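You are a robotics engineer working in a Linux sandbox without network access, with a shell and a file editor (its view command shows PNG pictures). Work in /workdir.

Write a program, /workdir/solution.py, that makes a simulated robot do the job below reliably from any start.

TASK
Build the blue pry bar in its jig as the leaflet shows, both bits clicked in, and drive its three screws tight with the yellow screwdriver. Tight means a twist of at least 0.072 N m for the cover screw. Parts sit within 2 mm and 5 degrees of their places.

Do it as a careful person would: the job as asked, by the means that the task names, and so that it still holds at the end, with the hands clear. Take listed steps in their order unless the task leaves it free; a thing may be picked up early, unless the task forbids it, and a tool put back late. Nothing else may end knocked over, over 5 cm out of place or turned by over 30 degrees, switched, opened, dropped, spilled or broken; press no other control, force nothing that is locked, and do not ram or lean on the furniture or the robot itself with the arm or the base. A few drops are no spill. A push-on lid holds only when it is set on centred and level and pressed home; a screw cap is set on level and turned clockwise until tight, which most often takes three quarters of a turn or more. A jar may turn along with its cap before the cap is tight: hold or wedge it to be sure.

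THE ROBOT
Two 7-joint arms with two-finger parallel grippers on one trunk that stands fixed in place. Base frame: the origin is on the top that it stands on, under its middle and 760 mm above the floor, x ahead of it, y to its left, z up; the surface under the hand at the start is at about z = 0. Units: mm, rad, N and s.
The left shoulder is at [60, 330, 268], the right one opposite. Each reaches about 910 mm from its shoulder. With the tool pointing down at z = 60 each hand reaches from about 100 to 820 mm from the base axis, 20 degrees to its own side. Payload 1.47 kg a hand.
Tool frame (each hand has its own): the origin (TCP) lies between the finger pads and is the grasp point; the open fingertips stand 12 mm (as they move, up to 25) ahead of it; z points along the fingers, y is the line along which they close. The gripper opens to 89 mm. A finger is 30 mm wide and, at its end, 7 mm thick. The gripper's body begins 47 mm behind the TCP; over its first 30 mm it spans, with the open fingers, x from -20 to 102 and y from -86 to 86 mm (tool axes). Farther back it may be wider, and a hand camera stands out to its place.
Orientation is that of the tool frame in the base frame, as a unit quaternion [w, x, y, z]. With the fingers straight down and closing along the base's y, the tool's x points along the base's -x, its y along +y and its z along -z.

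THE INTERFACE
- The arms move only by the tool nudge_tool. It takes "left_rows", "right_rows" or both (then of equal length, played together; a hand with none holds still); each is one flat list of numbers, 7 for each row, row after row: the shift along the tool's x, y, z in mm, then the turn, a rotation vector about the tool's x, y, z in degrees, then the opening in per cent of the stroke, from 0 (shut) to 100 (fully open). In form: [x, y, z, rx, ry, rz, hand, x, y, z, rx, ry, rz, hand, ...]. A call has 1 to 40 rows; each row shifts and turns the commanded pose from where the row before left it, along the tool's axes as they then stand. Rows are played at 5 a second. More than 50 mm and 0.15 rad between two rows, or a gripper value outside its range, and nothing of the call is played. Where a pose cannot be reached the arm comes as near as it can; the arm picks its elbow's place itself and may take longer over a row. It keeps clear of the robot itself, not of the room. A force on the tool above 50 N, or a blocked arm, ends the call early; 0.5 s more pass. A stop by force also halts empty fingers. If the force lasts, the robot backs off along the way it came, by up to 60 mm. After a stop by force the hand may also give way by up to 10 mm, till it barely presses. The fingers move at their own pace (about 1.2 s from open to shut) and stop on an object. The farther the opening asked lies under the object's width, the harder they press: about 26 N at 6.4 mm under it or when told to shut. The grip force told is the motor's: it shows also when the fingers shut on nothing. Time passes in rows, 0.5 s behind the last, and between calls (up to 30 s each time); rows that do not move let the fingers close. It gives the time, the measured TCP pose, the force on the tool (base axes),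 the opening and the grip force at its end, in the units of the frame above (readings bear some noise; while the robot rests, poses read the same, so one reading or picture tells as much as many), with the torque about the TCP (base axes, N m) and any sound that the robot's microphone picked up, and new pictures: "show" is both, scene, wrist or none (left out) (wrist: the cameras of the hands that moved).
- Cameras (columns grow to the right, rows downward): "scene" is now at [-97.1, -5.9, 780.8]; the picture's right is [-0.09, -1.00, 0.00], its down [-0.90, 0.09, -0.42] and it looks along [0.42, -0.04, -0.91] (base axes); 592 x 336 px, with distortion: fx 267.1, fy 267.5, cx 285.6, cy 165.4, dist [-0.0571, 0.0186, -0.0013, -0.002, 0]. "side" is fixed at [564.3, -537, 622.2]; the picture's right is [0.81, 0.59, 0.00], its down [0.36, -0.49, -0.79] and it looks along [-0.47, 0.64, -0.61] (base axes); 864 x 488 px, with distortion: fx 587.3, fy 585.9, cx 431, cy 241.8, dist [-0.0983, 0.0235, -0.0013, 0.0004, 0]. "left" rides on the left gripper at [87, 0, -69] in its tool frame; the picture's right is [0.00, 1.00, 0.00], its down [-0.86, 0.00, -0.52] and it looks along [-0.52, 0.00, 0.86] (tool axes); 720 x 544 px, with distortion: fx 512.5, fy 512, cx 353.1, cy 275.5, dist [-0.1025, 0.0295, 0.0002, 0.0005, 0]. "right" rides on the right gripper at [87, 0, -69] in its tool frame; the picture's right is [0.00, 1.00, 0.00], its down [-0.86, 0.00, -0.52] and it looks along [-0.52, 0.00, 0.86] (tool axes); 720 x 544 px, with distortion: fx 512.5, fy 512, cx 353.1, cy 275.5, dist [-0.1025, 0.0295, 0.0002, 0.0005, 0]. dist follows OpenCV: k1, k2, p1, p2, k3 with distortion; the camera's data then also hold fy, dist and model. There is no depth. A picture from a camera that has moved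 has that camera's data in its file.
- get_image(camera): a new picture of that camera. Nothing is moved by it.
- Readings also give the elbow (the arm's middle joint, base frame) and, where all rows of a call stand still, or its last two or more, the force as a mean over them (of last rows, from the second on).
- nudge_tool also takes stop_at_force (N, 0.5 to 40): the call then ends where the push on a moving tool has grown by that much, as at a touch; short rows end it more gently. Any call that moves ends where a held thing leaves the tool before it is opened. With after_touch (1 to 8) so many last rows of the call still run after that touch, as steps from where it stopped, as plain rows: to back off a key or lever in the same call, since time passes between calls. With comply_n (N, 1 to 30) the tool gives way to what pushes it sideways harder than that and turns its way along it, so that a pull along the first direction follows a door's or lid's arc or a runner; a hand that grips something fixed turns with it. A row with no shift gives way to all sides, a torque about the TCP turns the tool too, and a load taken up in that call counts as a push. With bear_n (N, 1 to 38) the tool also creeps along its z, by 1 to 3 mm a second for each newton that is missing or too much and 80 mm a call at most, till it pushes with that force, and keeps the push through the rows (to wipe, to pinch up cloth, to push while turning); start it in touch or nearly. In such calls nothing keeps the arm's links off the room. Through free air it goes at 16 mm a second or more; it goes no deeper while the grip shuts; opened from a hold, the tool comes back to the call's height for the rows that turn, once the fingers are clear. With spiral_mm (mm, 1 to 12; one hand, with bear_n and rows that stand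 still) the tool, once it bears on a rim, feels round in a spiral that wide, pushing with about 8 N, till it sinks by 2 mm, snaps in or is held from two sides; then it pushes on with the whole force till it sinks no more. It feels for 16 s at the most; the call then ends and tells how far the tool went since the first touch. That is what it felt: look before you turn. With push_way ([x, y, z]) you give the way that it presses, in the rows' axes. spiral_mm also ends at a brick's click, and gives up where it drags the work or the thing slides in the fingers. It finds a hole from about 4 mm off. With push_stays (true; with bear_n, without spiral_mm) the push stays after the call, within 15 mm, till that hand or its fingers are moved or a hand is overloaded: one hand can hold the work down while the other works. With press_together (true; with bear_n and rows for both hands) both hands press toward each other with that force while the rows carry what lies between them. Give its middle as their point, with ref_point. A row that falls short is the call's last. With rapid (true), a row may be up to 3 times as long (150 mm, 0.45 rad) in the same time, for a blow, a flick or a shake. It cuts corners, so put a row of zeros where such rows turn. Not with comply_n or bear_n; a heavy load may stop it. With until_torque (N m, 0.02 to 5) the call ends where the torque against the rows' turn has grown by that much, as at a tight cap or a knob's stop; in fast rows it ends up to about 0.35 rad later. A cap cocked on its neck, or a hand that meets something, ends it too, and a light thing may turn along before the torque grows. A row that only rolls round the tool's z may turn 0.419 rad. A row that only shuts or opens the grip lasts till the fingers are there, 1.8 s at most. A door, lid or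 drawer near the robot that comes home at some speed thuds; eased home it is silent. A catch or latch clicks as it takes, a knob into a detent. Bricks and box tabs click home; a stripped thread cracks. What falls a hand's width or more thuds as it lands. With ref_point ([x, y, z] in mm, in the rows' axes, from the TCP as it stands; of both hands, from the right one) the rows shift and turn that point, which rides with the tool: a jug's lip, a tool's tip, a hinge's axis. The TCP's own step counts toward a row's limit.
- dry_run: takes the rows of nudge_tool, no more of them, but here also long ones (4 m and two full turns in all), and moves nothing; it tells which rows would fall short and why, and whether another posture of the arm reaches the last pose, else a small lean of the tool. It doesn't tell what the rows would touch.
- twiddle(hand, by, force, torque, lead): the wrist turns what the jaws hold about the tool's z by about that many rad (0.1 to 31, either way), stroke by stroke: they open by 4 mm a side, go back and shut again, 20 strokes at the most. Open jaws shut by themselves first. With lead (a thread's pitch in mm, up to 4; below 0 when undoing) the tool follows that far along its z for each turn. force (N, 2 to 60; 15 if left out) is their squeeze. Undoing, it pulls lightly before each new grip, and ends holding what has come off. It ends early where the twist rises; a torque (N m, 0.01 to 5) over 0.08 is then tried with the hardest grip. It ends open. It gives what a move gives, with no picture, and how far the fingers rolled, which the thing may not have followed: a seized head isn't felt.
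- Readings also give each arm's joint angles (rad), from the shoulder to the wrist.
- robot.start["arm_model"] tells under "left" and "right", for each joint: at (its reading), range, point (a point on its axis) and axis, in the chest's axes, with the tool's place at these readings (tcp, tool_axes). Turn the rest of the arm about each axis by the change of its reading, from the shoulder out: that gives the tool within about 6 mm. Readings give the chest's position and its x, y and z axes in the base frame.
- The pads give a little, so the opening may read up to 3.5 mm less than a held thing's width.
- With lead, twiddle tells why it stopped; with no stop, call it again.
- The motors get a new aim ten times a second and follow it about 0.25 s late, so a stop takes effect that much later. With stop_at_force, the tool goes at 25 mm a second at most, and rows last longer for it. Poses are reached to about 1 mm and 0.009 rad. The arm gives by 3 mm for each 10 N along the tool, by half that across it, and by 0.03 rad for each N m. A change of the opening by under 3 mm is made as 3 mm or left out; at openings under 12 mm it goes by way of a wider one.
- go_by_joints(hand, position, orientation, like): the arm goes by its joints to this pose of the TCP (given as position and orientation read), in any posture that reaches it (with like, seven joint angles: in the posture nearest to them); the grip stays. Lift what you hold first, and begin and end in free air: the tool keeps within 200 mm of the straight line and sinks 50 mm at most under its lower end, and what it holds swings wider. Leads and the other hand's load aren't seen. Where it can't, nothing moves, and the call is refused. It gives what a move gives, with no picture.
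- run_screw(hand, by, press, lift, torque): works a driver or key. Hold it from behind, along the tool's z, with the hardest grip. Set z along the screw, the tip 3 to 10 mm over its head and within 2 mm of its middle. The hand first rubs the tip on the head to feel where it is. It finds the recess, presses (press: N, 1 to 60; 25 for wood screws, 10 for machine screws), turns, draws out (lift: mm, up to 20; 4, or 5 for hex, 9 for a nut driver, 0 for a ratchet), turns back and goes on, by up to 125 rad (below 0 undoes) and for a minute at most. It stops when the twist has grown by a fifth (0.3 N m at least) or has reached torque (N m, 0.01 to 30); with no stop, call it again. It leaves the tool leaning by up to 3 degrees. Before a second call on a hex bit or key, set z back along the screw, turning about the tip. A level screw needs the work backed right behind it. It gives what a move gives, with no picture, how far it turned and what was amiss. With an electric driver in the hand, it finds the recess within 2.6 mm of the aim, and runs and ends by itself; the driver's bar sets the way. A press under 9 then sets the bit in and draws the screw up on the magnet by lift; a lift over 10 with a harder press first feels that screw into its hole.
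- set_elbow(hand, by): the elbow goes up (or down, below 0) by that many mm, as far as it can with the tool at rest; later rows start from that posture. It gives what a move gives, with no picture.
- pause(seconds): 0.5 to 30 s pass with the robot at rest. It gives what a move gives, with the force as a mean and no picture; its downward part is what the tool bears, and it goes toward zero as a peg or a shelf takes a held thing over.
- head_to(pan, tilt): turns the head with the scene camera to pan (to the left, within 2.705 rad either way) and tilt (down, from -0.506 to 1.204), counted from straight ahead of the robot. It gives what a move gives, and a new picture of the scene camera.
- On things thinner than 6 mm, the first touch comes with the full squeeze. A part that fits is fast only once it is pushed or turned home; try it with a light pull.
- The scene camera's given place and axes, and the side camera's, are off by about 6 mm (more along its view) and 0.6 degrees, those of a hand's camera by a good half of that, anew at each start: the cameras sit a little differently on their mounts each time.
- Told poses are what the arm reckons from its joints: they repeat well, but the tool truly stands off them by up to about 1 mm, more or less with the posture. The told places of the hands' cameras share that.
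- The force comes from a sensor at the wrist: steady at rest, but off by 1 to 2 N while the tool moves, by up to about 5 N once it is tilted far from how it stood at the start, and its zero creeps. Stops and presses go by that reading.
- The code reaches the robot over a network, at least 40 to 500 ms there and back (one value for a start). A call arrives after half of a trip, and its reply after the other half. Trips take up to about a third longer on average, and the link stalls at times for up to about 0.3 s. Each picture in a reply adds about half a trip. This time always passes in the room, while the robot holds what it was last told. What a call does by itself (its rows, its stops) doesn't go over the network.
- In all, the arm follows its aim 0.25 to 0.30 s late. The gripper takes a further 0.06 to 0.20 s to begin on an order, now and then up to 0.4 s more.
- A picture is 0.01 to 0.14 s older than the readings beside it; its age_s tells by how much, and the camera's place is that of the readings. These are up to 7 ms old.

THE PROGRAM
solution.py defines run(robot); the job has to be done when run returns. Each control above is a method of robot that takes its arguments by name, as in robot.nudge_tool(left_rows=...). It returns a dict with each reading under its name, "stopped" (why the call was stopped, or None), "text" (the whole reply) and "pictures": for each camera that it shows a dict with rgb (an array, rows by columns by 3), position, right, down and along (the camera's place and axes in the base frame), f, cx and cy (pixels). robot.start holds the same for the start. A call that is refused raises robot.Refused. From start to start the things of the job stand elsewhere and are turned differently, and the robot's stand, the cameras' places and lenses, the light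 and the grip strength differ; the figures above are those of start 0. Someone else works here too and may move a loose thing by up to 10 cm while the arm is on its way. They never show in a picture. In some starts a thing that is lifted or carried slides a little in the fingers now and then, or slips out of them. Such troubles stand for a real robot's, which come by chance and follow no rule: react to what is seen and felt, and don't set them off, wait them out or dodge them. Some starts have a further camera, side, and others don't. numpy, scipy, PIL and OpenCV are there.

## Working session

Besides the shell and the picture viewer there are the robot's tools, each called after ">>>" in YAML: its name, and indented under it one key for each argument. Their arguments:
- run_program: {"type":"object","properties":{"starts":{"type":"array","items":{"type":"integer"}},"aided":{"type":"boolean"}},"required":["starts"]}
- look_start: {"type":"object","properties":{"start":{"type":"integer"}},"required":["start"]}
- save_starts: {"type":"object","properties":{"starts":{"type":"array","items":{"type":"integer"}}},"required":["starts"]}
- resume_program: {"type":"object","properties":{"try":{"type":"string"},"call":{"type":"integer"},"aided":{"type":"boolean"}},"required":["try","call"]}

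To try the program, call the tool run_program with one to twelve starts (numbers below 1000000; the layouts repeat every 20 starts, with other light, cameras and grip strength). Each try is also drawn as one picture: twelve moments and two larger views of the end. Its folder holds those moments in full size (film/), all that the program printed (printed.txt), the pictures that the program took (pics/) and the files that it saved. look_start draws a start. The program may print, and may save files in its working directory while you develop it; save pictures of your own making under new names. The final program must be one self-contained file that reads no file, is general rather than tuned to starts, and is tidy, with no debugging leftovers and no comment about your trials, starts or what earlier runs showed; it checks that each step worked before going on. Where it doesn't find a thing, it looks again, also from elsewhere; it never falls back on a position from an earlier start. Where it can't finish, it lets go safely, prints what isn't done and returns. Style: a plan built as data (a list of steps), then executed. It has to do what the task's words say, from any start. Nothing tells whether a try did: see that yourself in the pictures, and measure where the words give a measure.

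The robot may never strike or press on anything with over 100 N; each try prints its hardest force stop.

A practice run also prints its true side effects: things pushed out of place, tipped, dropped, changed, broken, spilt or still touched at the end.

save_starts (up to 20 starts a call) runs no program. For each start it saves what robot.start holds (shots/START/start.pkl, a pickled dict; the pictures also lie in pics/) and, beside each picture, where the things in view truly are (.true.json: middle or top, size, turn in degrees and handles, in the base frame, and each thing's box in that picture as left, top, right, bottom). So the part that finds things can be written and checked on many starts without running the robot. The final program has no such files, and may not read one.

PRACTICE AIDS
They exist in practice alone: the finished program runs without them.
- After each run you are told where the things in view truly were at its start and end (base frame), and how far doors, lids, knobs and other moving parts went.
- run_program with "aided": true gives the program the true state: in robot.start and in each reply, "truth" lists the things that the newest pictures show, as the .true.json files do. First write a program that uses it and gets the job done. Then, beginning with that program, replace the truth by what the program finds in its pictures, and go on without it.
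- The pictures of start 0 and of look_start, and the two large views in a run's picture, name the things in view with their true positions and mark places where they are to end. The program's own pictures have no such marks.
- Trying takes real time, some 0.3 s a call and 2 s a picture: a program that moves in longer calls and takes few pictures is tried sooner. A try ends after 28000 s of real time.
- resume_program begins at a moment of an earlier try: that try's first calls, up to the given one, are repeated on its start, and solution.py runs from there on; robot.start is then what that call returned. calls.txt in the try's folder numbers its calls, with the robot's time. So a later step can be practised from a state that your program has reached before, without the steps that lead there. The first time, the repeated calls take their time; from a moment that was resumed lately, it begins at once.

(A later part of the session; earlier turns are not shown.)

>>> run_program:
  starts: [500,501,502,503,504,505,506,507]

```text
start 500: the program ran to its end; ended at 1300 s after 379 calls; force stops 0; side effects: none; picture: runs/047_start500/film.png
truly, at the start (base frame, mm): pry bar jig middle [195.0, -109.0, 15.0], turned -118.0 degrees; pry bar back plate middle [249.0, 180.0, 24.0], turned 92.0 degrees; pry bar core middle [290.0, 176.0, 19.0], turned -88.0 degrees; pry bar cover plate middle [332.0, 183.0, 17.0], turned -88.0 degrees; pocket clip middle [204.0, 247.0, 19.0], turned -88.0 degrees; red banded bit middle [206.0, 193.0, 19.0], turned -88.0 degrees; green banded bit middle [207.0, 162.0, 19.0], turned -88.0 degrees; cover screw middle [201.0, 29.0, 8.0], turned -154.0 degrees; cover screw middle [209.0, 101.0, 18.0], turned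 -88.0 degrees; cover screw middle [210.0, 73.0, 18.0], turned -88.0 degrees; pry bar leaflet middle [475.0, 0.0, 133.0], turned -90.0 degrees; steel parts dish middle [360.0, 405.0, 21.0], turned -90.0 degrees; bunch of keys middle [630.0, 40.0, 3.0], turned -60.0 degrees; cross screwdriver middle [321.0, -167.0, 15.0], turned -97.0 degrees; wristwatch middle [610.0, -140.0, 5.0], turned -93.0 degrees; parts board middle [269.0, 175.0, 11.0], turned -88.0 degrees
truly, at the end (base frame, mm): pry bar jig middle [195.0, -109.0, 15.0], turned -118.0 degrees; pry bar back plate middle [201.0, -98.0, 30.0], turned -119.0 degrees; pry bar core middle [194.0, -110.0, 29.0], turned -119.0 degrees; pry bar cover plate middle [201.0, -98.0, 33.0], turned -119.0 degrees; pocket clip middle [223.0, -57.0, 38.0], turned -120.0 degrees; red banded bit middle [196.0, -106.0, 30.0], turned -119.0 degrees; green banded bit middle [182.0, -133.0, 30.0], turned -119.0 degrees; cover screw middle [233.0, -40.0, 32.0], turned 56.0 degrees; cover screw middle [207.0, -88.0, 31.0], turned 125.0 degrees; cover screw middle [168.0, -160.0, 31.0], turned 116.0 degrees
truly, parts that move: calliper slide slides from 0 (shut) to 100 (open) mm: -0 at the start, -0 to -0 on the way, -0 at the end; kitchen scale tare button slides from 0 (shut) to 2 (open) mm: -0 at the start, -0 to -0 on the way, -0 at the end
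The pry bar is built.

start 501: the program ran to its end; ended at 1275 s after 440 calls; force stops 0; side effects: none; picture: runs/047_start501/film.png
truly, at the start (base frame, mm): pry bar jig middle [235.0, -200.0, 15.0], turned -90.0 degrees; pry bar back plate middle [333.0, 129.0, 27.0], turned 99.0 degrees; pry bar core middle [287.0, 69.0, 19.0], turned -90.0 degrees; pry bar cover plate middle [329.0, 75.0, 17.0], turned -90.0 degrees; pocket clip middle [203.0, 144.0, 19.0], turned -90.0 degrees; red banded bit middle [203.0, 90.0, 19.0], turned -90.0 degrees; green banded bit middle [203.0, 59.0, 19.0], turned -90.0 degrees; cover screw middle [203.0, 26.0, 18.0], turned -90.0 degrees; cover screw middle [203.0, -2.0, 18.0], turned -90.0 degrees; cover screw middle [202.0, -30.0, 18.0], turned -90.0 degrees; pry bar leaflet middle [475.0, -100.0, 133.0], turned -90.0 degrees; cross screwdriver middle [337.0, -257.0, 15.0], turned -86.0 degrees; parts board middle [266.0, 69.0, 11.0], turned -90.0 degrees; threadlocker cap middle [585.0, -430.0, 67.0], turned -80.0 degrees; wristwatch middle [610.0, -240.0, 5.0], turned -93.0 degrees; steel parts dish middle [360.0, 305.0, 21.0], turned -90.0 degrees
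truly, at the end (base frame, mm): pry bar jig middle [235.0, -200.0, 15.0], turned -90.0 degrees; pry bar back plate middle [245.0, 78.0, 28.0], turned 90.0 degrees; pry bar core middle [246.0, 133.0, 19.0], turned 90.0 degrees; pry bar cover plate middle [245.0, 78.0, 26.0], turned 90.0 degrees; pocket clip middle [203.0, 144.0, 19.0], turned -90.0 degrees; red banded bit middle [246.0, 129.0, 20.0], turned 90.0 degrees; green banded bit middle [246.0, 160.0, 22.0], turned 90.0 degrees; cover screw middle [203.0, 26.0, 18.0], turned -90.0 degrees; cover screw middle [203.0, -2.0, 18.0], turned -90.0 degrees; cover screw middle [203.0, -30.0, 18.0], turned -90.0 degrees
truly, parts that move: calliper slide slides from 0 (shut) to 100 (open) mm: -0 at the start, -0 to -0 on the way, -0 at the end; kitchen scale tare button slides from 0 (shut) to 2 (open) mm: -0 at the start, -0 to -0 on the way, -0 at the end
Could not set the cover plate over the pins: the jig is not in sight.
Not done: set the cover plate over the pins; set the clip on the rear pin; look over the bench with the clip on; set the rear screw in its hole; set the middle screw in its hole; set the front screw in its hole; drive the rear screw tight; drive the middle screw tight; drive the front screw tight; see that the bar lies down in its jig.

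start 502: the program ran to its end; ended at 1891 s after 627 calls; force stops 0; side effects: none; picture: runs/047_start502/film.png
truly, at the start (base frame, mm): pry bar jig middle [198.0, -257.0, 15.0], turned -90.0 degrees; pry bar back plate middle [247.0, 93.0, 24.0], turned -92.0 degrees; pry bar core middle [289.0, 86.0, 19.0], turned -92.0 degrees; pry bar cover plate middle [331.0, 90.0, 17.0], turned -92.0 degrees; pocket clip middle [207.0, 163.0, 19.0], turned -92.0 degrees; red banded bit middle [205.0, 109.0, 19.0], turned -92.0 degrees; green banded bit middle [204.0, 78.0, 19.0], turned -92.0 degrees; pry bar leaflet middle [475.0, -100.0, 133.0], turned -90.0 degrees; cross screwdriver middle [302.0, -266.0, 15.0], turned -102.0 degrees; parts board middle [268.0, 87.0, 11.0], turned -92.0 degrees; threadlocker cap middle [585.0, -430.0, 67.0], turned -80.0 degrees; steel parts dish middle [360.0, 305.0, 21.0], turned -90.0 degrees; threadlocker stick middle [585.0, -430.0, 34.0], turned -80.0 degrees; size eight star bit middle [472.0, -482.0, 23.0], turned 0.0 degrees; two millimetre hex bit middle [498.0, -482.0, 23.0], turned 0.0 degrees; size ten star bit middle [472.0, -506.0, 23.0], turned 0.0 degrees
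truly, at the end (base frame, mm): pry bar jig middle [200.0, -257.0, 15.0], turned -91.0 degrees; pry bar back plate middle [201.0, -243.0, 30.0], turned -91.0 degrees; pry bar core middle [201.0, -257.0, 29.0], turned -91.0 degrees; pry bar cover plate middle [201.0, -243.0, 33.0], turned -91.0 degrees; pocket clip middle [201.0, -197.0, 38.0], turned -91.0 degrees; red banded bit middle [201.0, -254.0, 30.0], turned -91.0 degrees; green banded bit middle [201.0, -284.0, 30.0], turned -91.0 degrees; cover screw middle [202.0, -178.0, 35.0], turned -107.0 degrees; cover screw middle [201.0, -232.0, 34.0], turned 176.0 degrees; cover screw middle [166.0, -19.0, 4.0], turned -74.0 degrees
truly, parts that move: calliper slide slides from 0 (shut) to 100 (open) mm: -0 at the start, -0 to -0 on the way, -0 at the end; kitchen scale tare button slides from 0 (shut) to 2 (open) mm: -0 at the start, -0 to -0 on the way, -0 at the end
Could not set the front screw in its hole: the right hand stopped short: out of reach.
Not done: set the front screw in its hole; drive the rear screw tight; drive the middle screw tight; drive the front screw tight; see that the bar lies down in its jig.

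start 503: the program ran to its end; ended at 1871 s after 571 calls; force stops 0; side effects: none; picture: runs/047_start503/film.png
truly, at the start (base frame, mm): pry bar jig middle [195.0, -146.0, 15.0], turned -87.0 degrees; pry bar back plate middle [242.0, 185.0, 24.0], turned -94.0 degrees; pry bar core middle [284.0, 177.0, 19.0], turned -94.0 degrees; pry bar cover plate middle [326.0, 180.0, 17.0], turned -94.0 degrees; pocket clip middle [205.0, 257.0, 19.0], turned -94.0 degrees; red banded bit middle [201.0, 203.0, 19.0], turned -94.0 degrees; green banded bit middle [199.0, 172.0, 19.0], turned -94.0 degrees; cover screw middle [194.0, 33.0, 8.0], turned -161.0 degrees; cover screw middle [195.0, 111.0, 18.0], turned -94.0 degrees; cover screw middle [193.0, 83.0, 18.0], turned -94.0 degrees; pry bar leaflet middle [475.0, 0.0, 133.0], turned -90.0 degrees; cross screwdriver middle [328.0, -163.0, 15.0], turned -83.0 degrees; wristwatch middle [610.0, -140.0, 5.0], turned -93.0 degrees; bunch of keys middle [630.0, 40.0, 3.0], turned -60.0 degrees; steel parts dish middle [360.0, 405.0, 21.0], turned -90.0 degrees; tip-end screw middle [437.0, 591.0, 25.0], turned -103.0 degrees
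truly, at the end (base frame, mm): pry bar jig middle [202.0, -133.0, 15.0], turned -87.0 degrees; pry bar back plate middle [201.0, -119.0, 30.0], turned -87.0 degrees; pry bar core middle [201.0, -133.0, 29.0], turned -87.0 degrees; pry bar cover plate middle [200.0, -119.0, 33.0], turned -87.0 degrees; pocket clip middle [198.0, -73.0, 38.0], turned -87.0 degrees; red banded bit middle [201.0, -129.0, 30.0], turned -87.0 degrees; green banded bit middle [203.0, -159.0, 30.0], turned -87.0 degrees; cover screw middle [195.0, 30.0, 4.0], turned -170.0 degrees; cover screw middle [197.0, -54.0, 35.0], turned 180.0 degrees; cover screw middle [200.0, -108.0, 34.0], turned -178.0 degrees
truly, parts that move: calliper slide slides from 0 (shut) to 100 (open) mm: -0 at the start, -0 to -0 on the way, -0 at the end
Could not set the front screw in its hole: the right hand stopped short: out of reach.
Not done: set the front screw in its hole; drive the rear screw tight; drive the middle screw tight; drive the front screw tight; see that the bar lies down in its jig.

start 504: the program ran to its end; ended at 1634 s after 453 calls; force stops 0; side effects: none; picture: runs/047_start504/film.png
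truly, at the start (base frame, mm): pry bar jig middle [185.0, -250.0, 15.0], turned -90.0 degrees; pry bar back plate middle [181.0, 39.0, 24.0], turned -88.0 degrees; pry bar core middle [224.0, 35.0, 19.0], turned -88.0 degrees; pry bar cover plate middle [265.0, 42.0, 17.0], turned -88.0 degrees; pocket clip middle [137.0, 106.0, 19.0], turned -88.0 degrees; red banded bit middle [139.0, 52.0, 19.0], turned -88.0 degrees; green banded bit middle [140.0, 21.0, 19.0], turned -88.0 degrees; cover screw middle [177.0, -118.0, 8.0], turned 8.0 degrees; threadlocker cap middle [535.0, -480.0, 67.0], turned -80.0 degrees; size eight star bit middle [422.0, -532.0, 23.0], turned 0.0 degrees; two millimetre hex bit middle [448.0, -532.0, 23.0], turned 0.0 degrees; size ten star bit middle [422.0, -556.0, 23.0], turned 0.0 degrees; two and a half millimetre hex bit middle [448.0, -556.0, 23.0], turned 0.0 degrees; size fifteen star bit middle [422.0, -580.0, 23.0], turned 0.0 degrees; three millimetre hex bit middle [448.0, -580.0, 23.0], turned 0.0 degrees; threadlocker stick middle [535.0, -480.0, 34.0], turned -80.0 degrees
truly, at the end (base frame, mm): pry bar jig middle [181.0, -248.0, 15.0], turned -91.0 degrees; pry bar back plate middle [181.0, -235.0, 30.0], turned -91.0 degrees; pry bar core middle [181.0, -249.0, 29.0], turned -91.0 degrees; pry bar cover plate middle [181.0, -235.0, 33.0], turned -91.0 degrees; pocket clip middle [182.0, -189.0, 38.0], turned -91.0 degrees; red banded bit middle [181.0, -246.0, 30.0], turned -91.0 degrees; green banded bit middle [180.0, -276.0, 30.0], turned -91.0 degrees; cover screw middle [182.0, -169.0, 32.0], turned -32.0 degrees; cover screw middle [181.0, -223.0, 31.0], turned -115.0 degrees; cover screw middle [180.0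, -305.0, 31.0], turned 55.0 degrees
truly, parts that move: calliper slide slides from 0 (shut) to 100 (open) mm: -0 at the start, -0 to -0 on the way, -0 at the end; kitchen scale tare button slides from 0 (shut) to 2 (open) mm: -0 at the start, -0 to -0 on the way, -0 at the end; surface cleaner bottle trigger turns from 0 (shut) to 20 (open) degrees: -0 at the start, -0 to -0 on the way, -0 at the end
The pry bar is built.

start 505: the program ran to its end; ended at 1201 s after 328 calls; force stops 0; side effects: none; picture: runs/047_start505/film.png
truly, at the start (base frame, mm): pry bar jig middle [210.0, -197.0, 15.0], turned -84.0 degrees; pry bar back plate middle [254.0, 70.0, 24.0], turned -90.0 degrees; pry bar core middle [296.0, 65.0, 19.0], turned -90.0 degrees; pry bar cover plate middle [338.0, 71.0, 17.0], turned -90.0 degrees; pocket clip middle [212.0, 139.0, 19.0], turned -90.0 degrees; red banded bit middle [212.0, 85.0, 19.0], turned -90.0 degrees; green banded bit middle [212.0, 54.0, 19.0], turned -90.0 degrees; cover screw middle [212.0, 21.0, 18.0], turned -90.0 degrees; cover screw middle [212.0, -7.0, 18.0], turned -90.0 degrees; cover screw middle [212.0, -35.0, 18.0], turned -90.0 degrees; pry bar leaflet middle [475.0, -100.0, 133.0], turned -90.0 degrees; cross screwdriver middle [336.0, -262.0, 15.0], turned -90.0 degrees; parts board middle [275.0, 65.0, 11.0], turned -90.0 degrees; steel parts dish middle [360.0, 305.0, 21.0], turned -90.0 degrees; threadlocker cap middle [585.0, -430.0, 67.0], turned -80.0 degrees; wristwatch middle [610.0, -240.0, 5.0], turned -93.0 degrees
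truly, at the end (base frame, mm): pry bar jig middle [210.0, -197.0, 15.0], turned -84.0 degrees; pry bar back plate middle [209.0, -184.0, 30.0], turned -84.0 degrees; pry bar core middle [210.0, -198.0, 29.0], turned -84.0 degrees; pry bar cover plate middle [209.0, -184.0, 33.0], turned -84.0 degrees; pocket clip middle [204.0, -139.0, 38.0], turned -85.0 degrees; red banded bit middle [210.0, -195.0, 30.0], turned -84.0 degrees; green banded bit middle [213.0, -225.0, 30.0], turned -84.0 degrees; cover screw middle [216.0, -254.0, 31.0], turned 147.0 degrees; cover screw middle [202.0, -119.0, 32.0], turned 159.0 degrees; cover screw middle [207.0, -173.0, 31.0], turned 152.0 degrees
truly, parts that move: calliper slide slides from 0 (shut) to 100 (open) mm: -0 at the start, -0 to -0 on the way, -0 at the end; kitchen scale tare button slides from 0 (shut) to 2 (open) mm: -0 at the start, -0 to -0 on the way, -0 at the end
The pry bar is built.

start 506: the program ran to its end; ended at 1705 s after 476 calls; force stops 0; side effects: none; picture: runs/047_start506/film.png
truly, at the start (base frame, mm): pry bar jig middle [235.0, -250.0, 15.0], turned -90.0 degrees; pry bar back plate middle [254.0, 24.0, 24.0], turned -89.0 degrees; pry bar core middle [296.0, 20.0, 19.0], turned -89.0 degrees; pry bar cover plate middle [338.0, 27.0, 17.0], turned -89.0 degrees; pocket clip middle [210.0, 92.0, 19.0], turned -89.0 degrees; red banded bit middle [212.0, 38.0, 19.0], turned -89.0 degrees; green banded bit middle [212.0, 7.0, 19.0], turned -89.0 degrees; cover screw middle [213.0, -26.0, 18.0], turned -89.0 degrees; cover screw middle [214.0, -54.0, 18.0], turned -89.0 degrees; cover screw middle [215.0, -82.0, 18.0], turned -89.0 degrees; pry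 bar leaflet middle [475.0, -150.0, 133.0], turned -90.0 degrees; cross screwdriver middle [309.0, -318.0, 15.0], turned -88.0 degrees; threadlocker cap middle [585.0, -480.0, 67.0], turned -80.0 degrees; parts board middle [275.0, 19.0, 11.0], turned -89.0 degrees; wristwatch middle [610.0, -290.0, 5.0], turned -93.0 degrees; threadlocker stick middle [585.0, -480.0, 34.0], turned -80.0 degrees
truly, at the end (base frame, mm): pry bar jig middle [235.0, -250.0, 15.0], turned -90.0 degrees; pry bar back plate middle [235.0, -237.0, 30.0], turned -90.0 degrees; pry bar core middle [235.0, -251.0, 29.0], turned -91.0 degrees; pry bar cover plate middle [235.0, -237.0, 33.0], turned -90.0 degrees; pocket clip middle [235.0, -191.0, 38.0], turned -91.0 degrees; red banded bit middle [235.0, -248.0, 30.0], turned -91.0 degrees; green banded bit middle [235.0, -278.0, 30.0], turned -91.0 degrees; cover screw middle [235.0, -226.0, 31.0], turned 150.0 degrees; cover screw middle [235.0, -172.0, 32.0], turned 177.0 degrees; cover screw middle [234.0, -308.0, 31.0], turned 148.0 degrees
truly, parts that move: calliper slide slides from 0 (shut) to 100 (open) mm: -0 at the start, -0 to -0 on the way, -0 at the end; kitchen scale tare button slides from 0 (shut) to 2 (open) mm: -0 at the start, -0 to -0 on the way, -0 at the end
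The pry bar is built.

start 507: the program ran to its end; ended at 1389 s after 386 calls; force stops 0; side effects: none; picture: runs/047_start507/film.png
truly, at the start (base frame, mm): pry bar jig middle [206.0, -150.0, 15.0], turned -100.0 degrees; pry bar back plate middle [242.0, 164.0, 24.0], turned -92.0 degrees; pry bar core middle [283.0, 157.0, 19.0], turned -92.0 degrees; pry bar cover plate middle [325.0, 162.0, 17.0], turned -92.0 degrees; pocket clip middle [202.0, 234.0, 19.0], turned -92.0 degrees; red banded bit middle [200.0, 180.0, 19.0], turned -92.0 degrees; green banded bit middle [199.0, 149.0, 19.0], turned -92.0 degrees; cover screw middle [198.0, 116.0, 18.0], turned -92.0 degrees; cover screw middle [197.0, 88.0, 18.0], turned -92.0 degrees; cover screw middle [196.0, 60.0, 18.0], turned -92.0 degrees; pry bar leaflet middle [475.0, 0.0, 133.0], turned -90.0 degrees; cross screwdriver middle [319.0, -170.0, 15.0], turned -103.0 degrees; steel parts dish middle [360.0, 405.0, 21.0], turned -90.0 degrees; parts board middle [262.0, 158.0, 11.0], turned -92.0 degrees; vernier calliper middle [219.0, 452.0, 3.0], turned -90.0 degrees; wristwatch middle [610.0, -140.0, 5.0], turned -93.0 degrees
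truly, at the end (base frame, mm): pry bar jig middle [206.0, -150.0, 15.0], turned -100.0 degrees; pry bar back plate middle [208.0, -137.0, 30.0], turned -100.0 degrees; pry bar core middle [206.0, -151.0, 29.0], turned -101.0 degrees; pry bar cover plate middle [208.0, -138.0, 33.0], turned -101.0 degrees; pocket clip middle [216.0, -92.0, 38.0], turned -100.0 degrees; red banded bit middle [206.0, -148.0, 30.0], turned -101.0 degrees; green banded bit middle [201.0, -177.0, 30.0], turned -101.0 degrees; cover screw middle [220.0, -73.0, 32.0], turned 142.0 degrees; cover screw middle [210.0, -126.0, 31.0], turned 156.0 degrees; cover screw middle [196.0, -206.0, 31.0], turned 41.0 degrees
truly, parts that move: calliper slide slides from 0 (shut) to 100 (open) mm: -0 at the start, -0 to -0 on the way, -0 at the end; kitchen scale tare button slides from 0 (shut) to 2 (open) mm: -0 at the start, -0 to -0 on the way, -0 at the end
The pry bar is built.
```

```bash
cd /workdir; cat dev/short.sh; for s in 501; do echo == $s; cut -c1-200 runs/047_start$s/dbg.txt | head -150; done
```

```text
#!/bin/bash
# usage: short.sh RUN [from-pattern]
sed -e 's/stopped in row \([0-9]*\) ([a-z]* hand): the force on the tool changed by as much as was asked; the commanded pose now lies on the row.s line, as far along as the tool got/STOP\1/' -e 's/-0\.0\b/0/g' -e 's/\b0\.0\b/0/g' /workdir/runs/$1/dbg.txt | sed -n "/${2:-.}/,\$p" | cut -c1-${3:-170}
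== 501
#0 == step 0 ('left',) cpu 0
#9 calibrated left 0.87 [-1.8 -1.0 6.1|-0.0 0.0 0.1]
#9 leaflet 380.00 glare 0.00
#9 == step 1 ('right',) cpu 1
#18 calibrated right 0.96 [0.3 4.2 -5.9|0.0 -0.1 -0.1]
#18 leaflet 380.00 glare 0.00
#18 == step 2 find_jig cpu 1
#18 jig 1.44 [235.2 -200.3 0.0|-0.6 -0.1 -90.1] 0.33 [356.5 -86.5 -14.2|0.1 0.2 -109.8]
#18 == step 3 make_room cpu 2
#18 == step 4 note_bench cpu 2
#22 == step 5 ('back plate',) cpu 2
#22 back plate survey 1.32 [334.2 129.0 18.0|0.1 0.0 99.1] 0.70 [333.7 134.1 18.2|-0.0 0.0 -80.8] 0.48 [326.9 175.6 18.7|0.1 -0.0 -81.3] 0.23 [236.0 -524.7 23.8|0.2 0.1 6.3]
#22   hand right -80.90 20.49
#23   first 0.90 [333.2 129.6 17.6|0.3 -0.8 99.3] 0.50 [332.2 134.2 18.4|-0.2 -0.1 -81.0]
#24   second 0.91 [333.0 128.9 18.7|0.5 -0.3 99.1]
#27   gripped 0.39 22.10 [-0.5, 0.1, 0.6] [333.4 129.9 44.1|180.0 0.0 -80.9]
#29 TROUBLE the right hand stopped short: stopped in row 6 (right hand): the held thing left the tool; the commanded pose is now the measured one 
#37 jig 1.43 [235.6 -199.6 -0.0|-0.4 0.1 -90.1] 0.96 [235.8 -200.9 -2.8|-0.2 -0.6 -90.1]
#39   jig 0.95 [234.6 -199.5 0.1|-0.0 0.1 -90.1]
#39   placed 0.10 0.19 [0.5 -0.2 4.4|0.1 0.1 -0.1] [0.5 -0.2 4.4|0.1 0.1 -0.1]
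#44 back plate rummaged 0.46 [319.5 88.7 19.3|1.6 -1.4 122.6] 0.46 [319.4 88.6 19.6|3.0 -1.8 122.7] 0.45 [319.6 88.7 19.2|1.2 -2.1 122.8] 0.45 [319.7 88.9 18.4|0.1 -2.3 122.8]
#44   grip 455 right 30.30 [319.4 85.4 46.8|-179.8 -0.2 122.0] 22.00 12 2.50 True True
#47   close 0.59 [318.7 87.7 20.4|2.1 -2.0 122.8] 0.57 [318.7 87.7 20.4|3.5 -2.1 122.8] 0.57 [318.7 87.7 20.4|3.5 -2.1 122.8]
#47   grip 408 right 30.54 [320.8 86.1 46.1|-177.9 -2.0 122.8] 22.00 12 2.00 True True
#52   gripped -0.50 22.10 [-1.9, -2.4, 6.8] [320.4 86.8 45.8|-177.6 -2.1 122.8]
#55   held 0.75 [-0.8 -0.1 -2.7|0.0 1.0 -0.1] 22.10
#55   jig 0.74 [234.8 -199.9 0.0|-0.0 0.0 -90.1]
#56   hover off [-0.0 -0.1 0.5|0.0 -0.1 0.1]
#57   short 0.49 [-0.5, -0.3, 2.4] None [-0.3 -0.4 0.0|0.0 -0.5 0.0]
#61   jig 0.88 [234.8 -199.6 0.1|0.0 0.1 -90.1]
#61   placed 0.92 0.98 [0.2 0.0 -0.2|-0.1 0.2 -0.2] [0.2 0.0 -0.2|-0.1 0.2 -0.2]
#61 == step 6 ('core',) cpu 42
#66 core survey 1.31 [289.8 84.6 16.5|-0.0 -0.2 -90.2] 0.25 [293.0 73.2 -3.8|-0.1 -0.4 89.8] 0.19 [284.2 52.7 43.0|-0.0 -0.1 89.8] 0.14 [328.9 19.6 14.7|0.0 -0.3 130.7]
#71   hand left -90.25 66.55
#72   first 0.88 [288.0 83.8 16.1|-0.1 -0.1 -90.1] 0.21 [288.7 65.4 13.9|0.1 -0.1 89.9]
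#73   second 0.86 [287.9 83.6 16.4|0.1 -0.2 -90.2]
#76   gripped 0.43 22.10 [0.7, 0.3, 0.8] [287.6 74.9 40.1|-179.8 0.0 -90.6]
#79   held 0.73 [-0.0 -0.1 0.0|0.0 0.2 0.0] 22.10
#79   jig 0.70 [234.4 -200.7 0.0|-0.0 -0.0 -90.0]
#80   hover off [-0.6 -0.5 -0.5|-0.1 0.1 -0.0]
#81   short -0.42 [0.9, 0.2, -1.1] None [0.1 -0.1 -1.1|-0.1 0.1 -0.0]
#85   jig 0.77 [234.2 -200.7 0.1|-0.0 -0.1 -90.1]
#85   placed 0.84 1.00 [0.4 -0.0 0.1|0.4 0.2 0.2] [0.6 0.0 0.1|0.4 0.2 -0.1]
#85 == step 7 note_bench cpu 46
#95 == step 8 ('red bit',) cpu 46
#95 red bit survey 0.87 [203.7 90.7 18.1|-0.0 0.0 -90.2] 0.55 [203.1 91.2 18.1|0.0 -0.0 99.9] 0.38 [243.3 -202.3 5.9|-0.0 -0.0 87.0] 0.38 [227.6 -194.7 34.1|-0.0 0.0 86.6]
#95   hand right 89.83 19.29
#96   first 0.71 [202.8 89.8 18.3|0.0 -0.0 -91.0] 0.20 [198.7 90.5 6.0|0.0 0.0 108.8]
#97   second 0.86 [203.3 90.5 20.1|0.0 -0.0 -90.6]
#97   rests [203.2 90.1 19.3|0.0 -0.0 -90.6]
#100   gripped 0.77 7.30 [0.3, -0.1, -0.1] [203.5 93.3 41.3|-179.8 0.0 89.5]
#103   jig 0.73 [234.6 -200.5 0.2|0.1 -0.1 -90.1]
#104   hover off [-0.4 0.2 -0.5|0.1 0.1 -0.2]
#105   short -0.25 [0.3, 0.2, 0.2] None [0.1 0.4 -0.0|0.1 0.1 -0.2]
#109   jig 0.87 [234.8 -200.9 -0.3|0.0 -0.1 -90.1]
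#109   placed 0.67 1.00 [-0.7 0.2 0.3|-0.3 0.0 -0.3] [-0.1 0.2 0.3|-0.3 0.0 -0.4]
#109 == step 9 ('red bit',) cpu 51
#110   jig 0.85 [234.7 -200.6 -0.1|0.0 0.0 -90.1]
#110   offset -0.21
#114 HEARD heard: snap
#114   press [-0.7, -0.6, 3.1] [0.3 0.3 5.6|-0.1 -0.0 0.2] True True
#115 == step 10 ('green bit',) cpu 51
#115 green bit survey 0.76 [202.1 57.1 6.0|-0.1 -0.0 91.9] 0.53 [203.7 53.5 17.9|-0.1 -0.0 -81.9] 0.42 [243.6 -239.9 6.1|-0.0 -0.0 -89.1] 0.33 [227.4 -226.0 34.0|-0.0 -0.0 85.7]
#121   hand left -88.10 56.78
#122   first 0.70 [202.5 58.6 18.7|-0.0 -0.1 91.2] 0.36 [203.7 57.1 21.0|0.0 -0.1 -97.1]
#123   second 0.70 [202.6 58.5 19.0|0.0 -0.1 90.2]
#123   rests [202.6 58.4 19.2|0.1 -0.1 89.9]
#126   gripped 1.26 7.30 [0.7, 0.3, 0.2] [202.9 55.4 41.6|179.8 -0.0 -90.1]
#129   jig 0.70 [233.9 -200.8 0.1|0.0 0.0 -90.0]
#130   hover off [-0.3 -0.2 -0.1|-0.0 0.0 0.1]
#131   short -0.15 [0.8, 0.2, 0.2] None [-0.1 -0.0 -0.1|-0.0 0.0 0.1]
#135   jig 0.81 [233.9 -200.6 -0.5|0.1 0.1 -90.1]
#135   placed 0.69 1.00 [-0.4 -0.0 -0.0|0.1 -0.0 -0.3] [-1.0 0.0 -0.0|0.1 -0.0 -0.4]
#135 == step 11 ('green bit',) cpu 57
#136   jig 0.79 [234.2 -200.8 0.3|0.1 -0.0 -90.0]
#136   offset -0.08
#140 HEARD heard: snap
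#140   press [-0.9, 5.3, 12.6] [1.1 -0.4 5.9|-0.1 0.1 0.1] False True
#141 == step 12 ('cover plate',) cpu 58
#141 cover plate survey 1.46 [329.5 74.6 15.8|-0.1 0.1 -90.3] 0.65 [323.2 58.8 43.9|-0.2 0.2 -90.2] 0.50 [329.2 26.9 16.2|0.1 -0.1 89.8] 0.28 [327.9 11.9 22.6|0.1 0.2 89.8]
#141   hand left -90.26 26.04
#142   first 0.94 [328.8 74.1 15.4|0.1 0.0 -90.3] 0.53 [328.4 23.9 16.2|-0.0 -0.5 89.9]
#143   second 0.89 [328.7 74.1 15.9|0.1 -0.2 -90.4]
#146   gripped 0.74 22.10 [0.9, 0.5, 0.4] [329.0 73.9 39.5|-179.9 -0.1 -90.4]
#148 TROUBLE the left hand stopped short: stopped in row 12 (left hand): the held thing left the tool; the commanded pose is now the measured one 
#156 jig 0.55 [233.4 -200.6 1.7|-0.5 -0.1 -90.1] 0.55 [232.2 -200.9 0.7|-0.9 -0.1 -90.0]
#158   jig 0.71 [234.2 -200.8 0.0|0.1 -0.1 -90.0]
#158   placed 0.31 0.55 [0.2 -0.3 -1.0|-0.0 0.7 0.2] [0.6 -0.3 -1.0|-0.0 0.7 0.0]
#168 cover plate rummaged 0.60 [235.0 -143.7 33.0|0.0 -0.1 -90.5] 0.59 [235.0 -143.8 33.0|0.0 0.1 -90.5] 0.59 [235.0 -143.7 32.9|0.2 -0.3 -90.6] 0.59 [235.0 -143.7 32.9|0.2 -0.3 -90.6]
#168   grip 518 right 30.39 [234.6 -142.9 56.3|-180.0 0.2 -90.5] 22.00 12 2.80 True True
#171   close 0.67 [233.6 -143.9 32.8|0.2 -0.9 -90.5] 0.67 [233.6 -143.8 32.8|0.3 -1.0 -90.5] 0.67 [233.6 -143.7 32.6|0.1 -0.9 -90.5]
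#171   grip 460 right 29.77 [233.4 -148.9 56.7|-179.8 -0.9 -90.5] 22.00 12 1.80 True True
#176   gripped -1.83 22.10 [3.0, -0.2, 0.2] [234.0 -148.5 53.0|-179.7 -0.8 -90.3]
#179   held 0.75 [0.3 -0.1 -0.3|0.0 0.3 -0.1] 22.10
#179   jig 0.47 [234.7 -199.7 0.0|-0.0 0.0 -90.2]
#180   hover off [-0.3 -0.5 -0.9|0.1 0.3 0.1]
#181   short 5.95 [0.0, 0.0, -1.6] stopped in row 4 (right hand): the force on the tool changed by as much as was asked; the commanded pose now lies on the row's line, as far along as the tool got [-0
#182   held 0.76 [-0.0 0.0 0.0|-0.0 -1.7 0.0] 22.10
#182   jig 0.47 [234.9 -199.4 -0.0|-0.0 0.1 -90.1]
#183   hover off [0.1 0.2 -0.7|-0.1 0.4 -0.1]
#184   short 7.06 [0.2, 0.3, -1.7] stopped in row 3 (right hand): the force on the tool changed by as much as was asked; the commanded pose now lies on the row's line, as far along as the tool got [0.
#185   held 0.80 [-0.0 0.0 -0.1|0.0 -1.2 -0.0] 22.10
#185   jig 0.47 [234.9 -199.4 0.1|-0.0 0.1 -90.1]
#186   hover off [-0.6 -0.6 -0.7|0.2 0.4 -0.0]
#187   short 7.26 [0.4, -0.1, -1.3] stopped in row 3 (right hand): the force on the tool changed by as much as was asked; the commanded pose now lies on the row's line, as far along as the tool got [-
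#188   held 0.77 [-0.0 -0.0 -0.1|-0.0 -0.4 -0.0] 22.10
#188   jig 0.48 [234.7 -199.7 -0.2|-0.0 0.1 -90.1]
#189   hover off [-0.3 0.2 -1.1|0.1 0.2 0.2]
#190   short 7.51 [0.2, 0.2, -1.9] stopped in row 3 (right hand): the force on the tool changed by as much as was asked; the commanded pose now lies on the row's line, as far along as the tool got [-0
#191   held 0.79 [0.0 0.0 -0.0|0.0 -0.4 -0.0] 22.10
#191   jig 0.48 [234.8 -199.8 0.1|-0.0 0.1 -90.1]
#192   hover off [-0.0 -0.0 -0.6|0.1 0.2 -0.2]
#193   short 6.93 [0.4, 0.3, -2.2] stopped in row 2 (right hand): the force on the tool changed by as much as was asked; the commanded pose now lies on the row's line, as far along as the tool got [-0
#194   held 0.79 [0.1 0.0 -0.1|-0.0 -1.2 0.0] 22.10
#194   jig 0.49 [234.8 -199.7 -0.1|-0.0 0.1 -90.1]
#195   hover off [0.2 -0.4 -1.3|-0.1 0.3 -0.2]
#196   short 7.80 [0.1, 0.0, -1.9] stopped in row 2 (right hand): the force on the tool changed by as much as was asked; the commanded pose now lies on the row's line, as far along as the tool got [-0
#197   held 0.80 [-0.0 0.0 -0.1|0.0 -0.2 -0.0] 22.10
#197   jig 0.48 [234.8 -199.4 -0.1|-0.0 0.1 -90.1]
#198   hover off [-0.0 0.2 -1.4|-0.1 0.2 -0.0]
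#199   short 7.87 [-0.1, 0.1, -1.9] stopped in row 2 (right hand): the force on the tool changed by as much as was asked; the commanded pose now lies on the row's line, as far along as the tool got [-
#200   held 0.78 [0.0 0.0 -0.0|0.0 -0.2 -0.0] 22.10
#200   jig 0.49 [234.7 -199.8 0.1|-0.0 0.1 -90.1]
#201   hover off [0.1 0.2 -0.7|-0.1 0.5 0.1]
#202   short 5.61 [0.0, 0.1, -2.0] stopped in row 4 (right hand): the force on the tool changed by as much as was asked; the commanded pose now lies on the row's line, as far along as the tool got [-0
#202 TROUBLE the cover plate does not go into its seat 
#212 jig 0.55 [234.9 -200.8 -3.0|0.6 0.1 -90.2] 0.41 [235.5 -200.3 -1.2|0.2 -0.6 -89.9]
#214   jig 0.59 [234.8 -199.5 -0.2|-0.0 0.1 -90.1]
#214   placed 0.21 0.52 [0.7 0.8 9.7|-0.0 -0.3 0.1] [1.1 0.8 9.7|-0.0 -0.3 -0.1]
#219 cover plate rummaged 0.56 [246.7 76.4 17.9|0.3 -0.2 89.7] 0.56 [246.7 76.4 18.5|0.9 -0.9 89.7] 0.56 [246.7 76.4 18.1|0.8 -0.2 89.7] 0.56 [246.7 76.4 17.6|0.3 0.8 89.7]
#219   grip 591 right 30.37 [246.9 75.4 40.7|-179.7 -0.2 89.7] 22.00 12 3.80 True False
#222   close 0.60 [245.4 75.2 19.7|-0.0 -3.2 89.8] 0.60 [245.4 75.2 19.7|0.0 -3.3 89.8] 0.60 [245.4 75.2 19.7|-0.1 -3.3 89.8]
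#222   grip 572 right 32.09 [245.4 73.1 42.2|180.0 -3.2 89.8] 22.00 12 3.80 True False
#226   gripped 0.05 22.10 [0.1, -0.2, 0.3] [245.1 73.6 42.5|179.9 -3.3 89.6]
#229   held 0.71 [0.8 -0.1 0.0|-0.0 0.2 -0.2] 22.10
#229   jig 0.43 [234.9 -199.7 -0.0|0.0 0.0 -90.2]
#230   hover off [-0.1 0.3 -0.2|0.1 -0.1 0.1]
#231   short -0.02 [0.0, -0.1, -0.1] None [-0.1 0.2 -1.8|0.1 -0.1 0.1]
#235   jig 0.61 [234.7 -199.5 -0.1|-0.0 0.1 -90.2]
#235   placed 0.25 0.58 [-0.1 -0.2 -1.6|0.0 0.3 0.1] [0.3 -0.2 -1.6|0.0 0.3 -0.1]
#235 TROUBLE the cover plate is not in its seat 
#242 jig 0.55 [235.0 -201.3 -3.2|-0.5 0.2 -90.4] 0.46 [235.9 -200.6 -0.8|-0.7 -0.5 -90.2]
#244   jig 0.59 [235.0 -199.4 0.2|0.0 0.1 -90.0]
#244   placed 0.27 0.58 [-0.1 -0.2 -1.5|-0.0 0.1 -0.0] [0.3 -0.1 -1.5|-0.0 0.1 -0.2]
#249 cover plate rummaged 0.46 [235.4 -186.8 27.1|-0.5 0.1 -90.4] 0.46 [235.4 -186.8 27.2|-0.5 0.3 -90.4] 0.45 [235.4 -186.4 27.4|-0.5 0.2 -90.4] 0.44 [235.4 -186.9 25.2|-0.9 0.2 -90.4]
#249   grip 0 None -inf
#257   close 0.40 [234.7 -187.0 25.8|0.8 0.1 -90.2] 0.40 [234.7 -187.0 25.8|0.8 -0.0 -90.1] 0.40 [234.8 -187.0 25.9|0.9 0.0 -90.1]
#257   grip 0 None -inf
#257   sweep 0 0 None None
#260   close 0.45 [234.0 -187.1 26.0|0.8 -0.2 -90.2] 0.45 [234.0 -187.0 26.1|-0.1 -0.2 -90.3] 0.45 [234.0 -187.0 26.0|0.6 -0.2 -90.2]
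```

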